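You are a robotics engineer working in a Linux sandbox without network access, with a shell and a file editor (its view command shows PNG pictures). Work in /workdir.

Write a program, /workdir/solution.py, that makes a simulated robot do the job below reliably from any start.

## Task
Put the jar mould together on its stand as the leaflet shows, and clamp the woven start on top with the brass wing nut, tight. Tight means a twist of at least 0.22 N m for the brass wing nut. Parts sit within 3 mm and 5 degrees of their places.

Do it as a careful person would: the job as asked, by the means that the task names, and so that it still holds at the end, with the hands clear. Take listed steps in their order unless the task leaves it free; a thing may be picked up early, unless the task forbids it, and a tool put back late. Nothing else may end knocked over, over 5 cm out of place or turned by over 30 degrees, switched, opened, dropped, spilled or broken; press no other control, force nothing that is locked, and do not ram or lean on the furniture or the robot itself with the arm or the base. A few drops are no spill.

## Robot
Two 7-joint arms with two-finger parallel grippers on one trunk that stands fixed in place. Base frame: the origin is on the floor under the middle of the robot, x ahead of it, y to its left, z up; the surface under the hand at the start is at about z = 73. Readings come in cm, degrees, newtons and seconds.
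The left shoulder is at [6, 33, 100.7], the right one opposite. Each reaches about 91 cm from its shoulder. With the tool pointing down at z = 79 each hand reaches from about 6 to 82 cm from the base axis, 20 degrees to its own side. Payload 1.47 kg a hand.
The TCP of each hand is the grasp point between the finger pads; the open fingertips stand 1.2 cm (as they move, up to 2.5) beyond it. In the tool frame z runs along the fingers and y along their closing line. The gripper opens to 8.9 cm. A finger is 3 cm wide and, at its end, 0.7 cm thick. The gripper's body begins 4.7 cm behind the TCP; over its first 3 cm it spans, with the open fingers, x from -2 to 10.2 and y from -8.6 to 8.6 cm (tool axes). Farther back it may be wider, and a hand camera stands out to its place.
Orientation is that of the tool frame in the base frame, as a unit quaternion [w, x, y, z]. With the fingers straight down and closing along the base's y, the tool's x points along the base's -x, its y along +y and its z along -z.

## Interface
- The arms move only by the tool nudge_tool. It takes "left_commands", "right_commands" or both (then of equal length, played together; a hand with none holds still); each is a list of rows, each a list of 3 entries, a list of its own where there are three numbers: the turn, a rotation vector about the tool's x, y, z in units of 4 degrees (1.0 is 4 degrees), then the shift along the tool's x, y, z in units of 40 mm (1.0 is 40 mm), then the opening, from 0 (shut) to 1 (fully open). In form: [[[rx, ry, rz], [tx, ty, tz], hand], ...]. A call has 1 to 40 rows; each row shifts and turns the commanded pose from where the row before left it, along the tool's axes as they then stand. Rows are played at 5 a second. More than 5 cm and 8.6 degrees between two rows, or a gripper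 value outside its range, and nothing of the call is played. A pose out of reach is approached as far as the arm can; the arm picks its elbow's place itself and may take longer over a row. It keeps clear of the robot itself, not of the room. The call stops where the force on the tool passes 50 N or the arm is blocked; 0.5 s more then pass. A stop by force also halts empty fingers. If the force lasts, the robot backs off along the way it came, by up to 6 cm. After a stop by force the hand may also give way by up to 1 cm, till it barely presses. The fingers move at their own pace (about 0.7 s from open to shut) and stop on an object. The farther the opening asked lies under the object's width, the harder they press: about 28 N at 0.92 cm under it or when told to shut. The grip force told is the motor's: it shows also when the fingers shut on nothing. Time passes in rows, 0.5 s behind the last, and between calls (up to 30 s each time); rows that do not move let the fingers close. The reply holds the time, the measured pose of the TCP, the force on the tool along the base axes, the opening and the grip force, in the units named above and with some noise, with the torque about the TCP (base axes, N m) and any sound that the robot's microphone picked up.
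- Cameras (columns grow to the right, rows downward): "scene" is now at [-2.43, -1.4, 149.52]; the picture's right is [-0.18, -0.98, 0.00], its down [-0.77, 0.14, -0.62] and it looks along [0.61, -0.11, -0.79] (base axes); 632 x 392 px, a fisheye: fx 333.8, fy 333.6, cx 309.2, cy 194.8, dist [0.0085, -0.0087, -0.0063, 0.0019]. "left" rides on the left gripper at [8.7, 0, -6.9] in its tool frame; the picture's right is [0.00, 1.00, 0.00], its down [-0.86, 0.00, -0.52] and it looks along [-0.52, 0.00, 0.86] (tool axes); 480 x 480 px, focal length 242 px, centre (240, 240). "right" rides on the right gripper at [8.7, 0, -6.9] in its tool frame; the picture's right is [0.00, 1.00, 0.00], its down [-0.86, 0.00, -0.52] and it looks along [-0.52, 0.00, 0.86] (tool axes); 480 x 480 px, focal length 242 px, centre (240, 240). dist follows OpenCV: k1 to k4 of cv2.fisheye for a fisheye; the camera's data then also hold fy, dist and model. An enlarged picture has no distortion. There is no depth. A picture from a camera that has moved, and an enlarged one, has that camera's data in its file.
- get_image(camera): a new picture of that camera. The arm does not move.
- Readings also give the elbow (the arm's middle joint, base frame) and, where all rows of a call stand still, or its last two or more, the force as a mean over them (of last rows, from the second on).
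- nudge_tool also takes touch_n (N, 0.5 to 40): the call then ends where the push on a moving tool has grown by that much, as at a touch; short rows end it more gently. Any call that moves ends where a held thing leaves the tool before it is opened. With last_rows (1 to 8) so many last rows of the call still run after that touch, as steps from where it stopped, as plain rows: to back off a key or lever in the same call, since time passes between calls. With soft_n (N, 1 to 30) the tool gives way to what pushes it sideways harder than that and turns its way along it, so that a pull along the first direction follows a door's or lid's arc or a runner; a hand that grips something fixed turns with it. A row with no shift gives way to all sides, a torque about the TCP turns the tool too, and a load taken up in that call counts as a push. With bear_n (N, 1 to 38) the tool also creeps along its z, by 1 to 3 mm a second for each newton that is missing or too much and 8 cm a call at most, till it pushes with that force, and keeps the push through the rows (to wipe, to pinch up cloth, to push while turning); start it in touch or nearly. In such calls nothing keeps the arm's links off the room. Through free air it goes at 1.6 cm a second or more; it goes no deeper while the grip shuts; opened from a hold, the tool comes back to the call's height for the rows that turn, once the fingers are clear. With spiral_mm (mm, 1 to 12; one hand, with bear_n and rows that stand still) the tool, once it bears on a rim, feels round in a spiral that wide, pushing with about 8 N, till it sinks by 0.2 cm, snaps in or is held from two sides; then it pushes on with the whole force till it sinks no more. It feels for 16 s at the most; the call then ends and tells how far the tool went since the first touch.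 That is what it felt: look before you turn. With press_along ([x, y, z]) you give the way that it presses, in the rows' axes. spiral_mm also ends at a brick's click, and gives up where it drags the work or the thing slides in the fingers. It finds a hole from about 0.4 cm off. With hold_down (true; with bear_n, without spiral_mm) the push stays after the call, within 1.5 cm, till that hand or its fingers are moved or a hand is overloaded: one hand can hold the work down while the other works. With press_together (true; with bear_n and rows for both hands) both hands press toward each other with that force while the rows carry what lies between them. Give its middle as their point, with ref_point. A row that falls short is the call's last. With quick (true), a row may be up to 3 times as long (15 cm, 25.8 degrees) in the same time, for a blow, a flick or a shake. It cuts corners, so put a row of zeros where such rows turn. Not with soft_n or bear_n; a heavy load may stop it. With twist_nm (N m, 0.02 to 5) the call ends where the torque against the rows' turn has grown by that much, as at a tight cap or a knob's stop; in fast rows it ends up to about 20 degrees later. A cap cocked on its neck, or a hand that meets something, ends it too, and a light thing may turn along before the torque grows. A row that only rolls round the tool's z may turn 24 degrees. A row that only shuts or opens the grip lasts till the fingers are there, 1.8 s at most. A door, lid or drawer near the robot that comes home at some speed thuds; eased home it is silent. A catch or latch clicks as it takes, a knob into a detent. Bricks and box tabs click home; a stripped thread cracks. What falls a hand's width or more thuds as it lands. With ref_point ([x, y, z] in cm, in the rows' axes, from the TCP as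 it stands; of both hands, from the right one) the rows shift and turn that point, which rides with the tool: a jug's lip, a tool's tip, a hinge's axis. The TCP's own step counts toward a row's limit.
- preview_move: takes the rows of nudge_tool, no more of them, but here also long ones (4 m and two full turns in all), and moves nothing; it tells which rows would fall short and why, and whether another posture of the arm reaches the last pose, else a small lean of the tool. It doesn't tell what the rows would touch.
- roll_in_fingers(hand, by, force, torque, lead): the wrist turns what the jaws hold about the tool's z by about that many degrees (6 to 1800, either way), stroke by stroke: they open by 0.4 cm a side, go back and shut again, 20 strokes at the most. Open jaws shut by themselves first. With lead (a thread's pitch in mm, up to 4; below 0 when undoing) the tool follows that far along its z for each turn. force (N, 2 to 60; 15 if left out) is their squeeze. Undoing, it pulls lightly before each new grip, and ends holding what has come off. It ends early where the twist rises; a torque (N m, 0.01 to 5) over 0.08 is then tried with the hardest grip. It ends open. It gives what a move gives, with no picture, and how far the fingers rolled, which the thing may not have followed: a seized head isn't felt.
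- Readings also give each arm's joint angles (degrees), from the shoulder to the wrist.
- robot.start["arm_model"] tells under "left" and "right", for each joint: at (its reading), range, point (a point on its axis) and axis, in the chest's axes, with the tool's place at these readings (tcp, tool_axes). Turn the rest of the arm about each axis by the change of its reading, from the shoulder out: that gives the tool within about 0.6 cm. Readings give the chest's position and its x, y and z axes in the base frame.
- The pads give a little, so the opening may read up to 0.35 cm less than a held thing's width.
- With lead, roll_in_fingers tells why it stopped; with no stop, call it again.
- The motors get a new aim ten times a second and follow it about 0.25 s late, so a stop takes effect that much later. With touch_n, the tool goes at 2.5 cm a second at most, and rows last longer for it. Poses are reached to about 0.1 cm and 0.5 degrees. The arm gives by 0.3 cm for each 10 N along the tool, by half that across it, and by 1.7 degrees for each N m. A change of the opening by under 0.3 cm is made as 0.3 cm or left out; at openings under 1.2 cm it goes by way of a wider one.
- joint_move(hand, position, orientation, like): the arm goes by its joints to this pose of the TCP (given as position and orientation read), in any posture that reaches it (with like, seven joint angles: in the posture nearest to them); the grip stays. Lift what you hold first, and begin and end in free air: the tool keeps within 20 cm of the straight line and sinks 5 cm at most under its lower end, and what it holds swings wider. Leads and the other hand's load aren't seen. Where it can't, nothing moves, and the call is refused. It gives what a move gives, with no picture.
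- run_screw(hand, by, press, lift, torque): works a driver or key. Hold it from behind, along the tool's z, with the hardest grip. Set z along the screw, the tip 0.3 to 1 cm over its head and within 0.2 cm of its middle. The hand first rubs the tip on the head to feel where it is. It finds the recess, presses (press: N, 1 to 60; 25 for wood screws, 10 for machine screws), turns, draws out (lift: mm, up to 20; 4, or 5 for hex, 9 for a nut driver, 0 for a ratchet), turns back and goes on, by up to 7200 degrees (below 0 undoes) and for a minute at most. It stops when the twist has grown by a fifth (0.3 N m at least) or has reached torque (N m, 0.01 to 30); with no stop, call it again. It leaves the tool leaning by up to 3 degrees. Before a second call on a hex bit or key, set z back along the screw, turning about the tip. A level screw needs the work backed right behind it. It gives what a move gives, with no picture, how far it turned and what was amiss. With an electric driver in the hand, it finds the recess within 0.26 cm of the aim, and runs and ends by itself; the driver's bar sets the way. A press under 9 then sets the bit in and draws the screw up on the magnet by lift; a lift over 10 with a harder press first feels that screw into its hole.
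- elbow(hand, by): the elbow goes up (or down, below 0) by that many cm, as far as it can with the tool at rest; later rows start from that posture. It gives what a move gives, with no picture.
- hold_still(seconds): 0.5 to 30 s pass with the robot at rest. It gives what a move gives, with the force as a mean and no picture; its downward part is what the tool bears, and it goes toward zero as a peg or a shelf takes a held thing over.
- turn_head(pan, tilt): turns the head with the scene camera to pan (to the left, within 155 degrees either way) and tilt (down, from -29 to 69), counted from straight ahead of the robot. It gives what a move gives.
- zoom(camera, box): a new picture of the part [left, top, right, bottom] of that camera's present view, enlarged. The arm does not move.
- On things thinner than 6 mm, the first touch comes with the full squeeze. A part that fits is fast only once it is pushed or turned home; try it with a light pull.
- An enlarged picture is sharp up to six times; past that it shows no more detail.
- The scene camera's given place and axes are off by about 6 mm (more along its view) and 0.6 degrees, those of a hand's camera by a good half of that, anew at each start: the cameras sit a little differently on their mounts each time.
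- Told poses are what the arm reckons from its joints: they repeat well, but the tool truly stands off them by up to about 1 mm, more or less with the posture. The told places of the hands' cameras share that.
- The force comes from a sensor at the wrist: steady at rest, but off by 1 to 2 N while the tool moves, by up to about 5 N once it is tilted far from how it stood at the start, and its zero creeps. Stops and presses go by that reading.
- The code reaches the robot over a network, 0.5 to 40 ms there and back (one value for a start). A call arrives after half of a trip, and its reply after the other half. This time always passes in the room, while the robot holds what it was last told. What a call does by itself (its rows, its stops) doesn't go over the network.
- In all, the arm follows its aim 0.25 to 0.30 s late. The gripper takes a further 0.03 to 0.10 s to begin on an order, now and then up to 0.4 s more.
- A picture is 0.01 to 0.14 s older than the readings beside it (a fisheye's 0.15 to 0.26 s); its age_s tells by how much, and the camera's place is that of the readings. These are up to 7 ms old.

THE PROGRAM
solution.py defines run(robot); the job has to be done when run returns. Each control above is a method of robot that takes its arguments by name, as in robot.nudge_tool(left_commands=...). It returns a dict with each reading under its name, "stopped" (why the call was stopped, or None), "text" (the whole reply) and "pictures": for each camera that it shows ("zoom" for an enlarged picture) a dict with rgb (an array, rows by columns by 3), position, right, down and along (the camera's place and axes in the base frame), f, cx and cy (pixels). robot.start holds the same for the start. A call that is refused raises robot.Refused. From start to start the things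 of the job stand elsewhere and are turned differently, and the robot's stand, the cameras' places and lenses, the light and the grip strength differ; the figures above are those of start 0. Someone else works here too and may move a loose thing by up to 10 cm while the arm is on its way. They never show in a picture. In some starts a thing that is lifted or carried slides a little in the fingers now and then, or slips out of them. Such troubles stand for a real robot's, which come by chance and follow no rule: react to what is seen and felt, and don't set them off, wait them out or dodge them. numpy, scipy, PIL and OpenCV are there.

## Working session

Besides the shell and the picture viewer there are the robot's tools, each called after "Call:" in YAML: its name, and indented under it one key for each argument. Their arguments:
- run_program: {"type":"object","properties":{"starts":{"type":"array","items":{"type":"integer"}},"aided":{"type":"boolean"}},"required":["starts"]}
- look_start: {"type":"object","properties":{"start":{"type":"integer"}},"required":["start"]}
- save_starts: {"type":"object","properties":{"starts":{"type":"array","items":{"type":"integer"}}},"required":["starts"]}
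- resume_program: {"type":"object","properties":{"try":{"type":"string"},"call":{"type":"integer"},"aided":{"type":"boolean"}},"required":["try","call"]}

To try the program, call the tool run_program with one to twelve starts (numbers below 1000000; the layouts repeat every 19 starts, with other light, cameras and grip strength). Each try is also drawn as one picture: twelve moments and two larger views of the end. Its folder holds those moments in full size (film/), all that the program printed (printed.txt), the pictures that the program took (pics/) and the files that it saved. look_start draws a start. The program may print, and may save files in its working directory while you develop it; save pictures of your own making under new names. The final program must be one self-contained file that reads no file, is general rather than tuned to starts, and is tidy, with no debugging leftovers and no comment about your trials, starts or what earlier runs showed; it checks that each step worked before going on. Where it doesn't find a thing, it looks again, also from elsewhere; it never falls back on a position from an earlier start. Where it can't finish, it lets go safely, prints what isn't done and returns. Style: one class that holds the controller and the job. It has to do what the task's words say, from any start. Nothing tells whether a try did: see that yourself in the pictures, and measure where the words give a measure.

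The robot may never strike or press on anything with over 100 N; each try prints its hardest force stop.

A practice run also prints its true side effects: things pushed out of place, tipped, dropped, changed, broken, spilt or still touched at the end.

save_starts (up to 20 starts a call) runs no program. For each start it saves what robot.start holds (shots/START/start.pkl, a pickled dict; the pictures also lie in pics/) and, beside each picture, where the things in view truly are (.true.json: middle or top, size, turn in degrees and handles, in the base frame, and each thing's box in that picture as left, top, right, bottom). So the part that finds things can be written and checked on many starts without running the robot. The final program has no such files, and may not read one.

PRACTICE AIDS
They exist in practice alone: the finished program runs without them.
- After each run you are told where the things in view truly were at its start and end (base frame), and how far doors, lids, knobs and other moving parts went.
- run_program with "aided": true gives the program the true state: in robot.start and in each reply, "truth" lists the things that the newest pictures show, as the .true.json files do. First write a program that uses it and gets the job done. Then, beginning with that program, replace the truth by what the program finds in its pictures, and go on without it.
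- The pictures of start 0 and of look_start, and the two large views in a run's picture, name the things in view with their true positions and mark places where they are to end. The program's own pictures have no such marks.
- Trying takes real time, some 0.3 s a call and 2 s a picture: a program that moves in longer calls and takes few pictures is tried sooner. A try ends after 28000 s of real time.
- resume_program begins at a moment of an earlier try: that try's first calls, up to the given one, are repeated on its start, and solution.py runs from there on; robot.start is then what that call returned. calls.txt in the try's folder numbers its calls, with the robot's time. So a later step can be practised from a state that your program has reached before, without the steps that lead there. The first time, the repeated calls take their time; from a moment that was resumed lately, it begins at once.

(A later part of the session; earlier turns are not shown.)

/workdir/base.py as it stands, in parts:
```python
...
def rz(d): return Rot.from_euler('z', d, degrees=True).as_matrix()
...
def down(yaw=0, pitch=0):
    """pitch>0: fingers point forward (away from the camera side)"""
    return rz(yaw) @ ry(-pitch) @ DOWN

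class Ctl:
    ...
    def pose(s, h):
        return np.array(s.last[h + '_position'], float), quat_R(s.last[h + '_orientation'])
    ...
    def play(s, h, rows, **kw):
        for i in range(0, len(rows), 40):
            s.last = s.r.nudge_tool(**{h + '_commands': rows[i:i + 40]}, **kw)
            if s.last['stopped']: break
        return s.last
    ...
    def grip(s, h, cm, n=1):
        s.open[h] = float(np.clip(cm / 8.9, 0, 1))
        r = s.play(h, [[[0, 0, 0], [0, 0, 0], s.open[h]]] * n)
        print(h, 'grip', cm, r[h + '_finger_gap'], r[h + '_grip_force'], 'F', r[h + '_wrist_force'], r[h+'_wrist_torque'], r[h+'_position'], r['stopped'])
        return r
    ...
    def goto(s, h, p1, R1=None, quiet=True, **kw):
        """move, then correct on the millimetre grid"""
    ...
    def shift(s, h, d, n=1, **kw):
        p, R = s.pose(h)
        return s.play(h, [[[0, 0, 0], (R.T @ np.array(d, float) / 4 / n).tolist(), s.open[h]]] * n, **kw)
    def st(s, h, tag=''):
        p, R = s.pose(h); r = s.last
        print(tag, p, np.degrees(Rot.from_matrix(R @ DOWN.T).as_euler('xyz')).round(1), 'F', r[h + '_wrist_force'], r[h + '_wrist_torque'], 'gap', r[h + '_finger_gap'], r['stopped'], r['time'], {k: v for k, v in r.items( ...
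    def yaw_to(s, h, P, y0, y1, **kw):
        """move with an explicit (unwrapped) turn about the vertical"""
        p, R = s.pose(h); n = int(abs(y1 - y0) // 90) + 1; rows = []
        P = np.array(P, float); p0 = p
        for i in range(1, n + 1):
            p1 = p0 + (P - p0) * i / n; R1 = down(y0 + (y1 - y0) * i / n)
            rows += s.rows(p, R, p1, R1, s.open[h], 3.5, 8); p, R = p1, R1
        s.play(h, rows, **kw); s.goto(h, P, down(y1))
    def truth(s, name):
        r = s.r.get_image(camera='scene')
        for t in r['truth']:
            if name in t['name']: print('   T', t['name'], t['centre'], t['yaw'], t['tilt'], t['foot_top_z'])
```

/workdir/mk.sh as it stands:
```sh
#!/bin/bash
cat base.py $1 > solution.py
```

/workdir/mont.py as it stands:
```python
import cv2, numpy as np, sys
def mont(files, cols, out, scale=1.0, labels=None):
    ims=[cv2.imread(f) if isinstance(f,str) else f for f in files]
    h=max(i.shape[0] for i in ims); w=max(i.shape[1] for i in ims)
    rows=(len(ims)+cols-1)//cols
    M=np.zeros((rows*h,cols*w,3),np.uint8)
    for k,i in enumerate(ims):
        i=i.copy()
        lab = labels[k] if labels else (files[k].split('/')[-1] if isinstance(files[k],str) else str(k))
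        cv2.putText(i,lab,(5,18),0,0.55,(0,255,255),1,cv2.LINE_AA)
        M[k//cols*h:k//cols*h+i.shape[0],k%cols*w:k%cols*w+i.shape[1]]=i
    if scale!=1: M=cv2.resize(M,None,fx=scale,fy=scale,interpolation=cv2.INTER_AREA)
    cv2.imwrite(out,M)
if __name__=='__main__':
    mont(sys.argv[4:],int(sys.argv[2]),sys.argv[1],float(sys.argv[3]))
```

```bash
cd /workdir && cat > e12.py <<'E'

def staves(robot):
    r = robot.get_image(camera='scene')
    return [t for t in r['truth'] if 'narrow' in t['name']], r['truth']

def run(robot):
    c = Ctl(robot); h = 'right'
    c.goto('left', [30, 35, 108], down()); c.goto('right', [30, -35, 108], down())
    robot.turn_head(pan=-25, tilt=50)
    L, all0 = staves(robot); L.sort(key=lambda t: -t['centre'][1])
    yaw = 0; k = 0
    for n in range(9):
        if not L: break
        t = L[n % len(L)]
        P = np.array([t['centre'][0] + 1.2, t['centre'][1], 86.75 - 0.95 + 2.5])
        c.yaw_to(h, P + [0, 0, 6], yaw, -90); yaw = -90
        c.open[h] = 3 / 8.9; c.play(h, [[[0, 0, 0], [0, 0, 0], c.open[h]]])
        c.goto(h, P, touch_n=5)
        c.open[h] = 0; r = c.play(h, [[[0, 0, 0], [0, 0, 0], 0]] * 2); t0 = r['time']; g = r['right_finger_gap']
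        if not 1.2 < g < 1.6:
            print(n, 'bad grip', g); c.grip(h, 4); c.shift(h, [0, 0, 10], 4); L.remove(t); continue
        lost = False
        for d, m in (([0, 0, 3], 3), ([-2, 0, 12], 5), ([-6, 14, 0], 15), ([6, -14, 0], 15), ([2, 0, -12], 6)):
            r = c.shift(h, d, m)
            if r['stopped']:
                print(n, 'STOP after %.1f s' % (r['time'] - t0), 'moved', (c.pose(h)[0] - P).round(1), r['right_finger_gap'], r['stopped'][:70]); lost = True; break
        if not lost:
            c.goto(h, P + [0, 0, 3])
            s = min(staves(robot)[0], key=lambda s: abs(s['centre'][1] - t['centre'][1]))
            d = np.array(s['centre']) - t['centre'] - (c.pose(h)[0] - P)
            print(n, 'ok', d.round(1), s['yaw'], s['tilt'], 'gap', c.last['right_finger_gap'], 'F', c.last['right_grip_force'])
            r = c.shift(h, [0, 0, -2.9], 8, touch_n=4)
            if r['stopped']: print('   put', (c.pose(h)[0] - P).round(1), r['stopped'][:70])
        c.open[h] = 3 / 8.9; c.play(h, [[[0, 0, 0], [0, 0, 0], c.open[h]]]); c.shift(h, [0, 0, 6], 3)
        if lost:
            c.goto(h, [30, -35, 108])
            now = staves(robot)[0]
            for s in now: print('      ', s['centre'], s['yaw'], s['tilt'], s['foot_top_z'])
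            L = [s for s in now if s['tilt'] < 3 and abs(s['centre'][2] - 80.3) < .2 and abs(abs(s['yaw']) - 180) < 12]
E
./mk.sh e12.py
```

```text
(no output)
```

Call:
run_program:
  starts: [0,2,3,4,6,8,9,10,12,14,15,17]
  aided: true

```text
start 0: the program ran to its end; ended at 249 s after 164 calls; force stops 0; side effects: none; picture: runs/014_start0/film.png
truly, at the start (base frame, cm): wide mould stave middle [58.5, 24.0, 80.3], turned -180.0 degrees; narrow key stave middle [58.5, -29.0, 80.3], turned -180.0 degrees; wide mould stave middle [58.5, 14.5, 80.3], turned -180.0 degrees; narrow key stave middle [58.5, -38.5, 80.3], turned 180.0 degrees; wide mould stave middle [58.5, 5.0, 80.3], turned -180.0 degrees; narrow key stave middle [58.5, -48.0, 80.3], turned 180.0 degrees; round mould core middle [39.2, -10.5, 78.9], turned 64.0 degrees; brass neck hoop middle [40.9, 10.5, 73.8], turned -147.0 degrees; woven jar start middle [43.0, -32.0, 75.4], turned 90.0 degrees; brass wing nut middle [43.0, -40.5, 75.0], turned -90.0 degrees; split rim peg middle [42.0, 46.6, 76.4], turned 0.0 degrees; split rim peg middle [42.0, 50.0, 76.4], turned 0.0 degrees
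truly, at the end (base frame, cm): wide mould stave middle [58.5, 24.0, 80.3], turned -180.0 degrees; narrow key stave middle [58.5, -29.1, 80.3], turned -180.0 degrees; wide mould stave middle [58.5, 14.5, 80.3], turned -180.0 degrees; narrow key stave middle [58.6, -38.7, 80.3], turned 180.0 degrees; wide mould stave middle [58.5, 5.0, 80.3], turned -180.0 degrees; narrow key stave middle [58.7, -48.1, 80.3], turned -180.0 degrees; round mould core middle [39.2, -10.5, 78.9], turned 64.0 degrees; brass neck hoop middle [40.9, 10.5, 73.8], turned -147.0 degrees; woven jar start middle [43.0, -32.0, 75.4], turned 90.0 degrees; brass wing nut middle [43.0, -40.5, 75.0], turned -90.0 degrees; split rim peg middle [42.0, 46.6, 76.4], turned 0.0 degrees; split rim peg middle [42.0, 50.0, 76.4], turned 0.0 degrees; split rim peg middle [42.0, 53.4, 76.4], turned 0.0 degrees; split rim peg middle [42.0, 56.8, 76.4], turned 0.0 degrees; split rim peg middle [42.0, 60.2, 76.4], turned 0.0 degrees; split rim peg middle [42.0, 63.6, 76.4], turned 0.0 degrees
0 ok [-0. -0. -0.] -180.0 0 gap 1.36 F 28.0
1 ok [-0. -0. -0.] -180.0 0 gap 1.36 F 28.0
2 ok [-0.1 -0.  -0.1] -180.0 1 gap 1.36 F 27.7
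3 ok [ 0.  -0.1 -0. ] -179.0 1 gap 1.36 F 27.6
4 ok [-0.  -0.1 -0.1] -180.0 0 gap 1.36 F 28.0
5 ok [-0.  -0.  -0.1] -179.0 1 gap 1.36 F 27.9
6 ok [ 0.  -0.2 -0. ] -180.0 0 gap 1.36 F 27.8
7 ok [-0.1 -0.3 -0. ] 180.0 0 gap 1.36 F 28.0
8 ok [-0.  0. -0.] -180.0 1 gap 1.36 F 27.5

start 2: the program ran to its end; ended at 252 s after 171 calls; force stops 0; side effects: none; picture: runs/014_start2/film.png
truly, at the start (base frame, cm): wide mould stave middle [63.4, 19.0, 80.3], turned -180.0 degrees; narrow key stave middle [63.5, -34.0, 80.3], turned -180.0 degrees; wide mould stave middle [63.4, 9.5, 80.3], turned -180.0 degrees; narrow key stave middle [63.5, -43.5, 80.3], turned -180.0 degrees; wide mould stave middle [63.5, 0.0, 80.3], turned -180.0 degrees; narrow key stave middle [63.5, -53.0, 80.3], turned -180.0 degrees; round mould core middle [54.0, 11.1, 78.9], turned -131.0 degrees; brass neck hoop middle [43.1, -26.9, 73.8], turned -106.0 degrees; woven jar start middle [48.0, -37.0, 75.4], turned 90.0 degrees; brass wing nut middle [48.0, -45.5, 75.0], turned -90.0 degrees
truly, at the end (base frame, cm): wide mould stave middle [63.4, 19.0, 80.3], turned -180.0 degrees; narrow key stave middle [63.6, -34.2, 80.3], turned 180.0 degrees; wide mould stave middle [63.4, 9.5, 80.3], turned -180.0 degrees; narrow key stave middle [63.6, -43.5, 80.3], turned 180.0 degrees; wide mould stave middle [63.5, 0.0, 80.3], turned -180.0 degrees; narrow key stave middle [63.7, -53.0, 80.3], turned 180.0 degrees; round mould core middle [54.0, 11.1, 78.9], turned -131.0 degrees; brass neck hoop middle [43.1, -26.9, 73.8], turned -106.0 degrees; woven jar start middle [48.0, -37.0, 75.4], turned 90.0 degrees; brass wing nut middle [48.0, -45.5, 75.0], turned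 -90.0 degrees; split rim peg middle [47.0, 41.6, 76.4], turned 0.0 degrees; split rim peg middle [47.0, 45.0, 76.4], turned 0.0 degrees; split rim peg middle [47.0, 48.4, 76.4], turned 0.0 degrees; split rim peg middle [47.0, 51.8, 76.4], turned 0.0 degrees; split rim peg middle [47.0, 55.2, 76.4], turned 0.0 degrees; split rim peg middle [47.0, 58.6, 76.4], turned 0.0 degrees
0 ok [-0.  0. -0.] 180.0 0 gap 1.37 F 25.0
1 ok [-0.1  0.1 -0.1] 180.0 0 gap 1.37 F 24.9
2 ok [-0.1  0.1  0.1] -180.0 0 gap 1.37 F 24.7
3 ok [ 0.  -0.2 -0. ] 180.0 0 gap 1.37 F 24.8
4 ok [-0.   0.1 -0. ] 180.0 0 gap 1.37 F 24.9
5 ok [-0.   0.1 -0. ] -180.0 1 gap 1.37 F 24.4
6 ok [ 0.  -0.2  0. ] 180.0 0 gap 1.37 F 24.9
7 ok [0. 0. 0.] 180.0 0 gap 1.37 F 24.8
8 ok [ 0.1  0.  -0. ] 180.0 1 gap 1.37 F 25.0

start 3: the program ran to its end; ended at 244 s after 169 calls; force stops 0; side effects: none; picture: runs/014_start3/film.png
truly, at the start (base frame, cm): wide mould stave middle [53.4, 24.0, 80.3], turned -180.0 degrees; narrow key stave middle [53.5, -29.0, 80.3], turned -180.0 degrees; wide mould stave middle [53.4, 14.5, 80.3], turned -180.0 degrees; narrow key stave middle [53.5, -38.5, 80.3], turned -180.0 degrees; wide mould stave middle [53.4, 5.0, 80.3], turned -180.0 degrees; narrow key stave middle [53.5, -48.0, 80.3], turned -180.0 degrees; round mould core middle [42.7, 6.5, 78.9], turned -144.0 degrees; brass neck hoop middle [39.8, 23.3, 73.8], turned -94.0 degrees; woven jar start middle [38.0, -32.0, 75.4], turned 90.0 degrees; brass wing nut middle [38.0, -40.5, 75.0], turned -90.0 degrees
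truly, at the end (base frame, cm): wide mould stave middle [53.4, 24.0, 80.3], turned -180.0 degrees; narrow key stave middle [53.5, -28.9, 80.3], turned 180.0 degrees; wide mould stave middle [53.4, 14.5, 80.3], turned -180.0 degrees; narrow key stave middle [53.6, -38.6, 80.3], turned -180.0 degrees; wide mould stave middle [53.4, 5.0, 80.3], turned -180.0 degrees; narrow key stave middle [53.5, -48.1, 80.3], turned 180.0 degrees; round mould core middle [42.7, 6.5, 78.9], turned -144.0 degrees; brass neck hoop middle [39.8, 23.3, 73.8], turned -94.0 degrees; woven jar start middle [38.0, -32.0, 75.4], turned 90.0 degrees; brass wing nut middle [38.0, -40.5, 75.0], turned -90.0 degrees; leaflet middle [73.3, -25.0, 86.3], turned -92.0 degrees; split rim peg middle [37.0, 46.6, 76.4], turned 0.0 degrees; split rim peg middle [37.0, 50.0, 76.4], turned 0.0 degrees; split rim peg middle [37.0, 53.4, 76.4], turned 0.0 degrees; split rim peg middle [37.0, 56.8, 76.4], turned 0.0 degrees; split rim peg middle [37.0, 60.2, 76.4], turned 0.0 degrees
0 ok [0.  0.1 0. ] -180.0 0 gap 1.36 F 20.9
1 ok [-0.  -0.  -0.3] -180.0 1 gap 1.36 F 20.7
   put [ 0.  -0.   0.3] stopped in row 8 (right hand): the force on the tool changed by as muc
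2 ok [-0. -0. -0.] -180.0 0 gap 1.36 F 20.9
3 ok [-0.   0.2 -0.1] -180.0 0 gap 1.36 F 20.8
4 ok [-0.  -0.1  0. ] -180.0 0 gap 1.36 F 20.8
5 ok [ 0.  -0.1 -0. ] 180.0 1 gap 1.36 F 20.9
6 ok [ 0.   0.1 -0.5] 180.0 1 gap 1.36 F 20.8
   put [ 0.1 -0.1  0.5] stopped in row 8 (right hand): the force on the tool changed by as muc
7 ok [ 0.  -0.1 -0. ] 180.0 0 gap 1.36 F 21.0
8 ok [-0.  -0.1 -0.3] 180.0 0 gap 1.36 F 21.2
   put [0.  0.  0.4] stopped in row 8 (right hand): the force on the tool changed by as muc

start 4: the program ran to its end; ended at 249 s after 175 calls; force stops 0; side effects: none; picture: runs/014_start4/film.png
truly, at the start (base frame, cm): wide mould stave middle [58.4, 19.0, 80.3], turned -180.0 degrees; narrow key stave middle [58.5, -34.0, 80.3], turned -180.0 degrees; wide mould stave middle [58.4, 9.5, 80.3], turned -180.0 degrees; narrow key stave middle [58.5, -43.5, 80.3], turned -180.0 degrees; wide mould stave middle [58.5, 0.0, 80.3], turned -180.0 degrees; narrow key stave middle [58.5, -53.0, 80.3], turned -180.0 degrees; round mould core middle [40.8, -21.3, 78.9], turned 39.0 degrees; brass neck hoop middle [37.0, 6.3, 73.8], turned 59.0 degrees; woven jar start middle [43.0, -37.0, 75.4], turned 90.0 degrees; brass wing nut middle [43.0, -45.5, 75.0], turned -90.0 degrees
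truly, at the end (base frame, cm): wide mould stave middle [58.4, 19.0, 80.3], turned -180.0 degrees; narrow key stave middle [58.6, -33.9, 80.3], turned -180.0 degrees; wide mould stave middle [58.4, 9.5, 80.3], turned -180.0 degrees; narrow key stave middle [58.7, -43.6, 80.3], turned -180.0 degrees; wide mould stave middle [58.5, 0.0, 80.3], turned -180.0 degrees; narrow key stave middle [58.7, -53.0, 80.3], turned 180.0 degrees; round mould core middle [40.8, -21.3, 78.9], turned 39.0 degrees; brass neck hoop middle [37.0, 6.3, 73.8], turned 59.0 degrees; woven jar start middle [43.0, -37.0, 75.4], turned 90.0 degrees; brass wing nut middle [43.0, -45.5, 75.0], turned -90.0 degrees; split rim peg middle [42.0, 41.6, 76.4], turned 0.0 degrees; split rim peg middle [42.0, 45.0, 76.4], turned 0.0 degrees; split rim peg middle [42.0, 48.4, 76.4], turned 0.0 degrees; split rim peg middle [42.0, 51.8, 76.4], turned 0.0 degrees; split rim peg middle [42.0, 55.2, 76.4], turned 0.0 degrees; split rim peg middle [42.0, 58.6, 76.4], turned 0.0 degrees
0 ok [-0.1  0.  -0. ] 180.0 0 gap 1.36 F 19.4
1 ok [ 0.   0.  -0.1] 180.0 0 gap 1.36 F 19.9
2 ok [ 0.   0.  -0.1] -180.0 0 gap 1.36 F 19.8
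3 ok [-0.1  0.  -0. ] -180.0 1 gap 1.36 F 20.1
4 ok [ 0.   0.1 -0. ] -180.0 1 gap 1.36 F 19.6
5 ok [ 0.1  0.  -0.1] 180.0 1 gap 1.36 F 20.2
6 ok [-0.   0.2  0. ] -180.0 0 gap 1.36 F 20.4
7 ok [ 0.1 -0.  -0. ] -180.0 1 gap 1.36 F 19.7
8 ok [ 0.2  0.  -0. ] 180.0 1 gap 1.36 F 19.8

start 6: the program ran to its end; ended at 122 s after 90 calls; force stops 0; side effects: none; picture: runs/014_start6/film.png
truly, at the start (base frame, cm): wide mould stave middle [63.4, 24.0, 80.3], turned -180.0 degrees; narrow key stave middle [63.5, -29.0, 80.3], turned -180.0 degrees; wide mould stave middle [63.4, 14.5, 80.3], turned -180.0 degrees; narrow key stave middle [63.5, -38.5, 80.3], turned -180.0 degrees; wide mould stave middle [63.4, 5.0, 80.3], turned -180.0 degrees; narrow key stave middle [63.5, -48.0, 80.3], turned -180.0 degrees; round mould core middle [53.3, 11.8, 78.9], turned 61.0 degrees; brass neck hoop middle [46.4, 25.2, 73.8], turned -165.0 degrees; woven jar start middle [48.0, -32.0, 75.4], turned 90.0 degrees; brass wing nut middle [48.0, -40.5, 75.0], turned -90.0 degrees; split rim peg middle [47.0, 60.2, 76.4], turned 0.0 degrees; split rim peg middle [47.0, 63.6, 76.4], turned 0.0 degrees; split rim peg middle [47.0, 56.8, 76.4], turned 0.0 degrees; split rim peg middle [47.0, 67.0, 76.4], turned 0.0 degrees; split rim peg middle [47.0, 53.4, 76.4], turned 0.0 degrees; split rim peg middle [47.0, 70.4, 76.4], turned 0.0 degrees
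truly, at the end (base frame, cm): wide mould stave middle [63.4, 24.0, 80.3], turned -180.0 degrees; narrow key stave middle [54.2, -30.5, 74.8], turned -54.0 degrees; wide mould stave middle [63.4, 14.5, 80.3], turned -180.0 degrees; narrow key stave middle [55.6, -38.3, 74.9], turned 51.0 degrees; wide mould stave middle [63.4, 5.0, 80.3], turned -180.0 degrees; narrow key stave middle [52.2, -51.9, 74.8], turned 51.0 degrees; round mould core middle [53.3, 11.8, 78.9], turned 61.0 degrees; brass neck hoop middle [46.4, 25.2, 73.8], turned -165.0 degrees; woven jar start middle [56.3, -24.8, 73.2], turned -19.0 degrees; brass wing nut middle [47.5, -40.8, 75.0], turned -90.0 degrees; split rim peg middle [47.0, 46.6, 76.4], turned 0.0 degrees; split rim peg middle [47.0, 50.0, 76.4], turned 0.0 degrees; split rim peg middle [47.0, 53.4, 76.4], turned 0.0 degrees; split rim peg middle [47.0, 56.8, 76.4], turned 0.0 degrees; split rim peg middle [47.0, 60.2, 76.4], turned 0.0 degrees
0 STOP after 1.2 s moved [-0.   0.1  3. ] 0.0 stopped in row 3 (right hand): the held thing left the tool; the comma
       [54.2, -30.5, 74.8] -54.0 100 [71.8, 77.9]
       [63.5, -38.5, 80.3] -180.0 0 [73.7, 86.8]
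       [63.5, -48.0, 80.3] -180.0 0 [73.7, 86.8]
1 STOP after 5.5 s moved [-6.6 10.3 14.9] 0.0 stopped in row 12 (right hand): the held thing left the tool; the comm
       [54.2, -30.5, 74.8] -54.0 100 [71.8, 77.9]
       [63.5, -38.5, 80.3] -180.0 0 [73.7, 86.8]
       [52.2, -51.9, 74.8] 51.0 100 [71.7, 78.0]
2 ok [ 0. -0. -0.] 180.0 0 gap 1.37 F 28.1
3 ok [-0. -0.  0.] 180.0 0 gap 1.37 F 27.8
4 STOP after 1.2 s moved [-0.1  0.   3. ] 0.0 stopped in row 3 (right hand): the held thing left the tool; the comma
       [54.2, -30.5, 74.8] -54.0 100 [71.8, 77.9]
       [55.6, -38.3, 74.9] 51.0 93 [72.6, 77.1]
       [52.2, -51.9, 74.8] 51.0 100 [71.7, 78.0]

start 8: the program ran to its end; ended at 252 s after 166 calls; force stops 0; side effects: none; picture: runs/014_start8/film.png
truly, at the start (base frame, cm): wide mould stave middle [58.5, 19.0, 80.3], turned -180.0 degrees; narrow key stave middle [58.5, -34.0, 80.3], turned -180.0 degrees; wide mould stave middle [58.5, 9.5, 80.3], turned -180.0 degrees; narrow key stave middle [58.5, -43.5, 80.3], turned 180.0 degrees; wide mould stave middle [58.5, 0.0, 80.3], turned -180.0 degrees; narrow key stave middle [58.5, -53.0, 80.3], turned 180.0 degrees; round mould core middle [38.0, -9.0, 78.9], turned 68.0 degrees; brass neck hoop middle [45.9, 8.3, 73.8], turned -44.0 degrees; woven jar start middle [43.0, -37.0, 75.4], turned 90.0 degrees; brass wing nut middle [43.0, -45.5, 75.0], turned -90.0 degrees
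truly, at the end (base frame, cm): wide mould stave middle [58.5, 19.0, 80.3], turned -180.0 degrees; narrow key stave middle [58.6, -33.9, 80.3], turned -180.0 degrees; wide mould stave middle [58.5, 9.5, 80.3], turned -180.0 degrees; narrow key stave middle [58.6, -43.5, 80.3], turned 180.0 degrees; wide mould stave middle [58.5, 0.0, 80.3], turned -180.0 degrees; narrow key stave middle [58.6, -53.2, 80.3], turned 180.0 degrees; round mould core middle [38.0, -9.0, 78.9], turned 68.0 degrees; brass neck hoop middle [45.9, 8.3, 73.8], turned -44.0 degrees; woven jar start middle [43.0, -37.0, 75.4], turned 90.0 degrees; brass wing nut middle [43.0, -45.5, 75.0], turned -90.0 degrees; split rim peg middle [42.0, 41.6, 76.4], turned 0.0 degrees; split rim peg middle [42.0, 45.0, 76.4], turned 0.0 degrees; split rim peg middle [42.0, 48.4, 76.4], turned 0.0 degrees; split rim peg middle [42.0, 51.8, 76.4], turned 0.0 degrees; leaflet middle [81.5, -24.0, 86.3], turned -74.0 degrees; split rim peg middle [42.0, 55.2, 76.4], turned 0.0 degrees
0 ok [-0. -0.  0.] 180.0 0 gap 1.36 F 28.0
1 ok [-0.1 -0.   0. ] -180.0 0 gap 1.36 F 28.3
2 ok [-0.1 -0.  -0. ] -180.0 0 gap 1.36 F 27.9
3 ok [ 0.   0.1 -0.1] 179.0 0 gap 1.36 F 27.7
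4 ok [-0. -0. -0.] 180.0 0 gap 1.36 F 27.1
5 ok [-0.  -0.  -0.1] 179.0 0 gap 1.36 F 27.9
6 ok [ 0.   0.1 -0.1] -179.0 1 gap 1.36 F 28.1
7 ok [ 0.  -0.1 -0.1] 180.0 1 gap 1.36 F 27.9
8 ok [ 0.  -0.2 -0.1] 179.0 1 gap 1.36 F 28.1

start 9: the program ran to its end; ended at 198 s after 139 calls; force stops 0; side effects: none; picture: runs/014_start9/film.png
truly, at the start (base frame, cm): wide mould stave middle [58.5, 19.0, 80.3], turned -180.0 degrees; narrow key stave middle [58.5, -34.0, 80.3], turned -180.0 degrees; wide mould stave middle [58.5, 9.5, 80.3], turned -180.0 degrees; narrow key stave middle [58.5, -43.5, 80.3], turned 180.0 degrees; wide mould stave middle [58.5, 0.0, 80.3], turned -180.0 degrees; narrow key stave middle [58.5, -53.0, 80.3], turned 180.0 degrees; round mould core middle [36.1, 6.7, 78.9], turned 92.0 degrees; brass neck hoop middle [45.6, 18.1, 73.8], turned -116.0 degrees; woven jar start middle [43.0, -37.0, 75.4], turned 90.0 degrees; brass wing nut middle [42.3, -44.6, 74.7], turned -79.0 degrees; split rim peg middle [42.0, 41.6, 76.4], turned 0.0 degrees
truly, at the end (base frame, cm): 
0 ok [-0. -0. -0.] 180.0 0 gap 1.37 F 27.8
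1 ok [-0.1 -0.  -0.1] -180.0 1 gap 1.37 F 27.2
2 ok [-0.1  0.1 -0. ] -180.0 0 gap 1.37 F 27.9
3 ok [-0.  0.  0.] 180.0 0 gap 1.37 F 28.5
4 ok [-0.1  0.1 -0. ] -180.0 1 gap 1.37 F 28.2
5 ok [-0.1  0.1  0. ] -180.0 1 gap 1.37 F 27.8
6 STOP after 1.3 s moved [ 0.  -0.   3.1] 0.0 stopped in row 3 (right hand): the held thing left the tool; the comma

start 10: the program ran to its end; ended at 245 s after 164 calls; force stops 0; side effects: none; picture: runs/014_start10/film.png
truly, at the start (base frame, cm): wide mould stave middle [58.4, 14.0, 80.3], turned -180.0 degrees; narrow key stave middle [58.5, -39.0, 80.3], turned -180.0 degrees; wide mould stave middle [58.5, 4.5, 80.3], turned -180.0 degrees; narrow key stave middle [58.5, -48.5, 80.3], turned -180.0 degrees; wide mould stave middle [58.5, -5.0, 80.3], turned -180.0 degrees; narrow key stave middle [58.5, -58.0, 80.3], turned -180.0 degrees; round mould core middle [39.9, -2.7, 78.9], turned 124.0 degrees; brass neck hoop middle [41.3, 10.2, 73.8], turned -64.0 degrees; woven jar start middle [43.0, -42.0, 75.4], turned 90.0 degrees; brass wing nut middle [43.0, -50.5, 75.0], turned -90.0 degrees; split rim peg middle [42.0, 36.6, 76.4], turned 0.0 degrees
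truly, at the end (base frame, cm): wide mould stave middle [58.4, 14.0, 80.3], turned -180.0 degrees; narrow key stave middle [58.6, -39.0, 80.3], turned -180.0 degrees; wide mould stave middle [58.5, 4.5, 80.3], turned -180.0 degrees; narrow key stave middle [49.7, -48.5, 74.8], turned -20.0 degrees; wide mould stave middle [58.5, -5.0, 80.3], turned -180.0 degrees; narrow key stave middle [58.7, -58.2, 80.3], turned 179.0 degrees; round mould core middle [39.9, -2.7, 78.9], turned 124.0 degrees; brass neck hoop middle [41.3, 10.2, 73.8], turned -64.0 degrees; woven jar start middle [43.0, -42.0, 75.4], turned 90.0 degrees; brass wing nut middle [42.8, -50.6, 75.0], turned -84.0 degrees; leaflet middle [77.1, -23.0, 86.3], turned -88.0 degrees; split rim peg middle [42.0, 36.6, 76.4], turned 0.0 degrees; split rim peg middle [42.0, 40.0, 76.4], turned 0.0 degrees; split rim peg middle [42.0, 43.4, 76.4], turned 0.0 degrees; split rim peg middle [42.0, 46.8, 76.4], turned 0.0 degrees; split rim peg middle [42.0, 50.2, 76.4], turned 0.0 degrees
0 ok [-0.1  0.  -0.1] 179.0 0 gap 1.37 F 28.2
1 ok [-0. -0.  0.] 180.0 0 gap 1.37 F 28.6
2 ok [-0. -0. -0.] 180.0 1 gap 1.37 F 27.7
3 ok [ 0.1  0.  -0. ] -180.0 1 gap 1.37 F 27.7
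4 STOP after 1.2 s moved [-0.1 -0.   3. ] 0.0 stopped in row 3 (right hand): the held thing left the tool; the comma
       [58.7, -39.0, 80.3] -180.0 0 [73.7, 86.8]
       [49.7, -48.5, 74.8] -20.0 99 [71.8, 77.8]
       [58.7, -58.1, 80.3] 180.0 0 [73.7, 86.8]
5 ok [ 0.  -0.1 -0.5] -180.0 1 gap 1.37 F 27.8
   put [ 0.1 -0.1  0.5] stopped in row 8 (right hand): the force on the tool changed by as muc
6 ok [ 0.   0.1 -0.1] -180.0 0 gap 1.37 F 27.8
7 ok [-0.  -0.1 -0. ] 179.0 1 gap 1.37 F 28.1
8 ok [-0.1  0.  -0.3] -180.0 0 gap 1.37 F 27.8

start 12: the program ran to its end; ended at 237 s after 162 calls; force stops 0; side effects: none; picture: runs/014_start12/film.png
truly, at the start (base frame, cm): wide mould stave middle [53.4, 19.0, 80.3], turned -180.0 degrees; narrow key stave middle [53.5, -34.0, 80.3], turned -180.0 degrees; wide mould stave middle [53.4, 9.5, 80.3], turned -180.0 degrees; narrow key stave middle [53.5, -43.5, 80.3], turned -180.0 degrees; wide mould stave middle [53.5, 0.0, 80.3], turned -180.0 degrees; narrow key stave middle [53.5, -53.0, 80.3], turned -180.0 degrees; round mould core middle [39.4, -7.0, 78.9], turned -130.0 degrees; brass neck hoop middle [40.2, 8.0, 73.8], turned -142.0 degrees; woven jar start middle [38.0, -37.0, 75.4], turned 90.0 degrees; brass wing nut middle [38.3, -44.0, 74.7], turned 132.0 degrees; split rim peg middle [37.0, 41.6, 76.4], turned 0.0 degrees
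truly, at the end (base frame, cm): wide mould stave middle [53.4, 19.0, 80.3], turned -180.0 degrees; narrow key stave middle [53.6, -33.9, 80.3], turned 180.0 degrees; wide mould stave middle [53.4, 9.5, 80.3], turned -180.0 degrees; narrow key stave middle [44.2, -43.0, 74.8], turned 10.0 degrees; wide mould stave middle [53.5, 0.0, 80.3], turned -180.0 degrees; narrow key stave middle [53.7, -53.0, 80.3], turned 180.0 degrees; round mould core middle [39.4, -7.0, 78.9], turned -130.0 degrees; brass neck hoop middle [40.2, 8.0, 73.8], turned -142.0 degrees; woven jar start middle [38.0, -37.0, 75.4], turned 90.0 degrees; brass wing nut middle [38.1, -43.8, 74.7], turned 133.0 degrees; split rim peg middle [37.0, 41.6, 76.4], turned 0.0 degrees; split rim peg middle [37.0, 45.0, 76.4], turned 0.0 degrees; leaflet middle [75.4, -9.2, 86.3], turned -92.0 degrees; split rim peg middle [37.0, 48.4, 76.4], turned 0.0 degrees; split rim peg middle [37.0, 51.8, 76.4], turned 0.0 degrees; split rim peg middle [37.0, 55.2, 76.4], turned 0.0 degrees
0 ok [-0.   0.1 -0. ] 180.0 0 gap 1.36 F 28.0
1 ok [-0.  0. -0.] -180.0 1 gap 1.36 F 28.1
2 ok [-0.   0.1 -0. ] 180.0 1 gap 1.36 F 27.6
3 ok [ 0.   0.1 -0.1] 180.0 1 gap 1.36 F 28.0
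4 ok [-9.3  0.5 -8.5] -2.0 96 gap 0.0 F 22.4
5 ok [ 0.1  0.  -0. ] 180.0 1 gap 1.36 F 28.2
6 ok [ 0.1  0.1 -0.1] 180.0 1 gap 1.36 F 27.7
7 bad grip 0.0
right grip 4 4.02 0.1 F [-0.1, 0.0, 0.0] [0.0, -0.01, 0.01] [54.72, -43.54, 88.34] None
8 ok [-0.  0. -0.] 180.0 1 gap 1.36 F 28.0

start 14: the program ran to its end; ended at 251 s after 171 calls; force stops 0; side effects: none; picture: runs/014_start14/film.png
truly, at the start (base frame, cm): wide mould stave middle [63.5, 29.0, 80.3], turned -180.0 degrees; narrow key stave middle [63.5, -24.0, 80.3], turned -180.0 degrees; wide mould stave middle [63.5, 19.5, 80.3], turned -180.0 degrees; narrow key stave middle [63.5, -33.5, 80.3], turned 180.0 degrees; wide mould stave middle [63.5, 10.0, 80.3], turned -180.0 degrees; narrow key stave middle [63.5, -43.0, 80.3], turned 180.0 degrees; round mould core middle [48.1, 6.3, 78.9], turned -164.0 degrees; brass neck hoop middle [53.6, 22.8, 73.8], turned 6.0 degrees; woven jar start middle [48.0, -27.0, 75.4], turned 90.0 degrees; brass wing nut middle [47.2, -34.5, 74.7], turned 47.0 degrees
truly, at the end (base frame, cm): wide mould stave middle [63.5, 29.0, 80.3], turned -180.0 degrees; narrow key stave middle [63.5, -24.2, 80.3], turned -180.0 degrees; wide mould stave middle [63.5, 19.5, 80.3], turned -180.0 degrees; narrow key stave middle [50.7, -41.2, 74.8], turned 32.0 degrees; wide mould stave middle [63.5, 10.0, 80.3], turned -180.0 degrees; narrow key stave middle [63.6, -43.2, 80.3], turned 180.0 degrees; round mould core middle [48.1, 6.3, 78.9], turned -164.0 degrees; brass neck hoop middle [53.6, 22.8, 73.8], turned 6.0 degrees; woven jar start middle [48.0, -27.0, 75.4], turned 90.0 degrees; brass wing nut middle [47.2, -34.5, 74.7], turned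 47.0 degrees; leaflet middle [85.0, 4.2, 86.3], turned -82.0 degrees; split rim peg middle [47.0, 51.6, 76.4], turned 0.0 degrees; split rim peg middle [47.0, 55.0, 76.4], turned 0.0 degrees; split rim peg middle [47.0, 58.4, 76.4], turned 0.0 degrees; split rim peg middle [47.0, 61.8, 76.4], turned 0.0 degrees
0 ok [-0.1  0.   0. ] -180.0 1 gap 1.36 F 28.1
1 STOP after 11.0 s moved [-0.8  0.   8. ] 0.0 stopped in row 4 (right hand): the held thing left the tool; the comma
       [63.4, -24.0, 80.3] -180.0 0 [73.7, 86.8]
       [50.7, -41.2, 74.8] 32.0 100 [71.7, 78.0]
       [63.5, -43.0, 80.3] 180.0 0 [73.7, 86.8]
2 ok [ 0. -0.  0.] -180.0 0 gap 1.36 F 27.6
3 ok [-0.1  0.1  0.1] 180.0 0 gap 1.36 F 27.6
4 ok [-0.1  0.  -0.1] -180.0 0 gap 1.36 F 27.9
5 ok [ 0.1  0.1 -0.1] -180.0 1 gap 1.36 F 27.4
6 ok [-0.1 -0.1 -0. ] -180.0 0 gap 1.36 F 28.0
7 ok [ 0.1 -0.1  0.1] 179.0 1 gap 1.36 F 28.1
8 ok [ 0.1 -0.1 -0.5] -180.0 1 gap 1.36 F 27.9
   put [0.1 0.  0.5] stopped in row 8 (right hand): the force on the tool changed by as muc

start 15: the program ran to its end; ended at 254 s after 179 calls; force stops 0; side effects: none; picture: runs/014_start15/film.png
truly, at the start (base frame, cm): wide mould stave middle [53.5, 29.0, 80.3], turned -180.0 degrees; narrow key stave middle [53.5, -24.0, 80.3], turned -180.0 degrees; wide mould stave middle [53.5, 19.5, 80.3], turned -180.0 degrees; narrow key stave middle [53.5, -33.5, 80.3], turned 180.0 degrees; wide mould stave middle [53.5, 10.0, 80.3], turned -180.0 degrees; narrow key stave middle [53.5, -43.0, 80.3], turned 180.0 degrees; round mould core middle [35.3, 13.5, 78.9], turned -97.0 degrees; brass neck hoop middle [68.3, 27.6, 73.8], turned 119.0 degrees; woven jar start middle [38.0, -27.0, 75.4], turned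 90.0 degrees; brass wing nut middle [38.0, -35.5, 75.0], turned -90.0 degrees; split rim peg middle [37.0, 51.6, 76.4], turned 0.0 degrees; split rim peg middle [37.0, 55.0, 76.4], turned 0.0 degrees
truly, at the end (base frame, cm): wide mould stave middle [53.5, 29.0, 80.3], turned -180.0 degrees; narrow key stave middle [53.6, -23.9, 80.3], turned 180.0 degrees; wide mould stave middle [53.5, 19.5, 80.3], turned -180.0 degrees; narrow key stave middle [53.6, -33.3, 80.3], turned 180.0 degrees; wide mould stave middle [53.5, 10.0, 80.3], turned -180.0 degrees; narrow key stave middle [53.5, -42.9, 80.3], turned -180.0 degrees; round mould core middle [35.3, 13.5, 78.9], turned -97.0 degrees; brass neck hoop middle [68.3, 27.6, 73.8], turned 119.0 degrees; woven jar start middle [38.0, -27.0, 75.4], turned 90.0 degrees; brass wing nut middle [38.0, -35.5, 75.0], turned -90.0 degrees; split rim peg middle [37.0, 51.6, 76.4], turned 0.0 degrees; split rim peg middle [37.0, 55.0, 76.4], turned 0.0 degrees; split rim peg middle [37.0, 58.4, 76.4], turned 0.0 degrees; split rim peg middle [37.0, 61.8, 76.4], turned 0.0 degrees; leaflet middle [75.4, -6.9, 86.3], turned -89.0 degrees; split rim peg middle [37.0, 65.2, 76.4], turned 0.0 degrees
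0 ok [-0.1 -0.  -0.1] -180.0 0 gap 1.37 F 27.8
1 ok [-0.  -0.  -0.1] -180.0 0 gap 1.37 F 27.9
2 ok [-0.1  0.  -0.1] -180.0 0 gap 1.37 F 27.7
3 ok [-0.1  0.  -0.1] -180.0 1 gap 1.37 F 28.0
4 ok [ 0.  -0.1 -0. ] -180.0 1 gap 1.37 F 28.1
5 ok [-0.  0. -0.] -180.0 1 gap 1.37 F 28.0
6 ok [ 0.   0.  -0.1] 180.0 1 gap 1.37 F 27.8
7 ok [ 0.1  0.1 -0.1] 180.0 1 gap 1.37 F 28.5
8 ok [-0.   0.1 -0. ] -180.0 0 gap 1.37 F 28.2

start 17: the program ran to its end; ended at 243 s after 172 calls; force stops 0; side effects: none; picture: runs/014_start17/film.png
truly, at the start (base frame, cm): wide mould stave middle [58.4, 14.0, 80.3], turned -180.0 degrees; narrow key stave middle [58.5, -39.0, 80.3], turned -180.0 degrees; wide mould stave middle [58.5, 4.5, 80.3], turned -180.0 degrees; narrow key stave middle [58.5, -48.5, 80.3], turned -180.0 degrees; wide mould stave middle [58.5, -5.0, 80.3], turned -180.0 degrees; narrow key stave middle [58.5, -58.0, 80.3], turned -180.0 degrees; round mould core middle [41.1, -18.0, 78.9], turned -148.0 degrees; brass neck hoop middle [38.7, 3.6, 73.8], turned 50.0 degrees; woven jar start middle [43.0, -42.0, 75.4], turned 90.0 degrees; brass wing nut middle [43.0, -50.5, 75.0], turned -90.0 degrees; split rim peg middle [42.0, 36.6, 76.4], turned 0.0 degrees; split rim peg middle [42.0, 40.0, 76.4], turned 0.0 degrees
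truly, at the end (base frame, cm): wide mould stave middle [58.4, 14.0, 80.3], turned -180.0 degrees; narrow key stave middle [58.7, -39.0, 80.3], turned 180.0 degrees; wide mould stave middle [58.5, 4.5, 80.3], turned -180.0 degrees; narrow key stave middle [58.7, -48.5, 80.3], turned 180.0 degrees; wide mould stave middle [58.5, -5.0, 80.3], turned -180.0 degrees; narrow key stave middle [58.6, -57.8, 80.3], turned -180.0 degrees; round mould core middle [41.1, -18.0, 78.9], turned -148.0 degrees; brass neck hoop middle [38.7, 3.6, 73.8], turned 50.0 degrees; woven jar start middle [43.0, -42.0, 75.4], turned 90.0 degrees; brass wing nut middle [43.0, -50.5, 75.0], turned -90.0 degrees; split rim peg middle [42.0, 36.6, 76.4], turned 0.0 degrees; split rim peg middle [42.0, 40.0, 76.4], turned 0.0 degrees; split rim peg middle [42.0, 43.4, 76.4], turned 0.0 degrees; split rim peg middle [42.0, 46.8, 76.4], turned 0.0 degrees; split rim peg middle [42.0, 50.2, 76.4], turned 0.0 degrees; split rim peg middle [42.0, 53.6, 76.4], turned 0.0 degrees
0 ok [-0.  0.  0.] 180.0 0 gap 1.36 F 27.8
1 ok [ 0.   0.1 -0. ] 179.0 0 gap 1.36 F 27.6
2 ok [-0. -0. -0.] 180.0 0 gap 1.36 F 27.9
3 ok [ 0.1 -0.1 -0. ] -180.0 1 gap 1.36 F 27.8
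4 ok [ 0.   0.1 -0. ] 180.0 1 gap 1.36 F 27.8
5 ok [-0.1  0.1  0. ] -180.0 0 gap 1.36 F 27.3
6 ok [ 0.1  0.  -0. ] 180.0 1 gap 1.36 F 28.6
7 ok [ 0.   0.1 -0.1] 180.0 1 gap 1.36 F 27.5
8 ok [0.1 0.1 0. ] 180.0 1 gap 1.36 F 27.3
```

```bash
cd /workdir; ls runs/014_start9/pics runs/014_start9/film; python3 - <<'E'
import cv2,glob
from mont import mont
ims=[]
for s in (6,9,10,12,14):
    f=sorted(glob.glob(f'runs/014_start{s}/pics/*scene.png'))[-1]
    ims.append(cv2.imread(f))
ims.append(cv2.imread(sorted(glob.glob('runs/014_start9/film/*'))[-1]))
mont(ims,2,'v/a.png',1.0,labels=['6','9','10','12','14','9film'])
E
```

```text
runs/014_start9/film:
00_0s.png
01_12s.png
02_31s.png
03_51s.png
04_67s.png
05_86s.png
06_101s.png
07_117s.png
08_138s.png
09_163s.png
10_187s.png
11_198s.png

runs/014_start9/pics:
000_left.json
000_left.png
000_right.json
000_right.png
000_scene.json
000_scene.png
007_scene.json
007_scene.png
028_scene.json
028_scene.png
052_scene.json
052_scene.png
075_scene.json
075_scene.png
098_scene.json
098_scene.png
121_scene.json
121_scene.png
145_scene.json
145_scene.png
165_scene.json
165_scene.png
```

View /workdir/v/a.png

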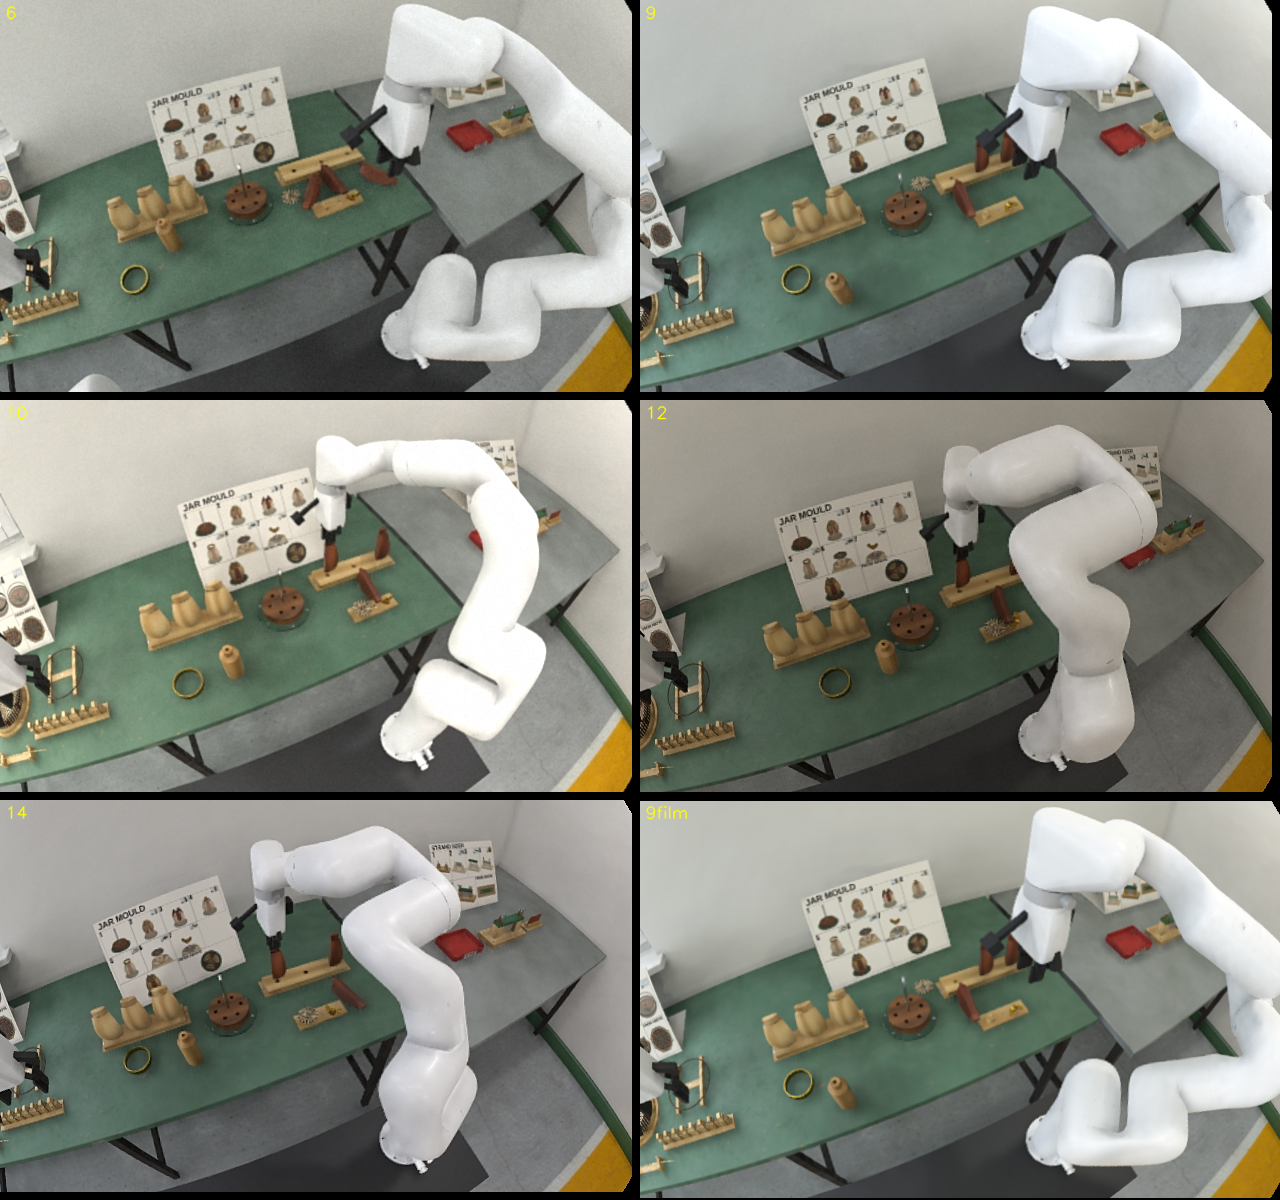

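```bash
cd /workdir && cat > e13.py <<'E'

def pick(c, h, P, pre, lift=3, shut=0):
    c.grip(h, pre); c.goto(h, P); c.grip(h, shut, 2)
    c.shift(h, [0, 0, lift], 3)

def run(robot):
    c = Ctl(robot); S = np.array([49, -7, 76.5])
    h = 'left'; yaw = 0
    c.goto('right', [30, -35, 105], down())
    for y, ang, y0, rot in ((10, 270, 90, 90), (19.5, 30, 270, -150), (29, 150, 90, -30)):
        P = np.array([57.8 - 3.12, y, 86.75 - 1.5 + 2.5])
        c.yaw_to(h, P + [0, 0, 8], yaw, y0); pick(c, h, P, 3); c.shift(h, [0, 0, 14], 5)
        u = rz(ang)[:, 0]; Q = S + 3.12 * u + [0, 0, 11.75 + 1.0]
        yaw = y0 + rot
        c.yaw_to(h, Q + [0, 0, 15.5], y0, yaw)
        c.goto(h, Q + [0, 0, 2])
        c.shift(h, [0, 0, -2.3], 8, touch_n=4)
        c.grip(h, 2.4); c.shift(h, [0, 0, 8], 4)
    c.yaw_to(h, [35, 30, 105], yaw, 30)
    h = 'right'; yaw = 0
    for y, ang, y0, rot in ((-24, 90, -90, -90), (-33.5, 210, -90, 30), (-43, 330, -270, 150)):
        P = np.array([57.8 - 3.12, y, 86.75 - 1.5 + 2.5])
        c.yaw_to(h, P + [0, 0, 8], yaw, y0); pick(c, h, P, 3)
        c.shift(h, [0, 0, 14], 5)
        u = rz(ang)[:, 0]; Q = S + 3.12 * u + [0, 0, 11.75 + 1.0]
        yaw = y0 + rot
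        c.yaw_to(h, Q + [0, 0, 15.5] + 0.3 * u, y0, yaw)
        c.goto(h, Q + [0, 0, 1.7] + 0.3 * u, touch_n=4); c.st(h, 'beside')
        c.shift(h, -0.3 * u, 1, touch_n=4); c.st(h, 'in')
        c.shift(h, [0, 0, -1.8], 6, touch_n=6); c.st(h, 'down')
        c.grip(h, 2.2); c.shift(h, [0, 0, 8], 4)
    c.yaw_to(h, [30, -35, 105], yaw, -30)
    c.truth('stave')
    h = 'left'
    P = np.array([35.3, 13.5, 84.85 - 1.9 + 2.5])
    c.goto(h, P + [0, 0, 8], down(30)); pick(c, h, P, 4.5); c.shift(h, [0, 0, 16], 5)
    Q = S + [0, 0, 11.85 + 0.6]
    c.goto(h, Q + [0, 0, 15.5]); c.goto(h, Q + [0, 0, 14]); c.shift(h, [0, 0, -14.2], 14, touch_n=4); c.st(h, 'core')
    c.grip(h, 2.9); c.shift(h, [0, 0, 8], 3); c.grip(h, 8.9)
    c.truth('core')
    P = np.array([68.3, 27.6, 73.4 + 1.6])
    c.goto(h, P + [0, 0, 22], down(180)) if 0 else c.yaw_to(h, P + [0, 0, 22], 30, 170)
    c.goto(h, P + [0, 0, 2]); c.goto(h, P, touch_n=3); c.st(h, 'around')
    c.grip(h, 7.5, 2)
    c.shift(h, [0, 0, 3], 3); c.st(h, 'lift'); c.shift(h, [0, 0, 16], 5)
    c.goto(h, [49, -7, 93.5]); c.truth('hoop')
    robot.get_image(camera=h)
E
./mk.sh e13.py
```

```text
(no output)
```

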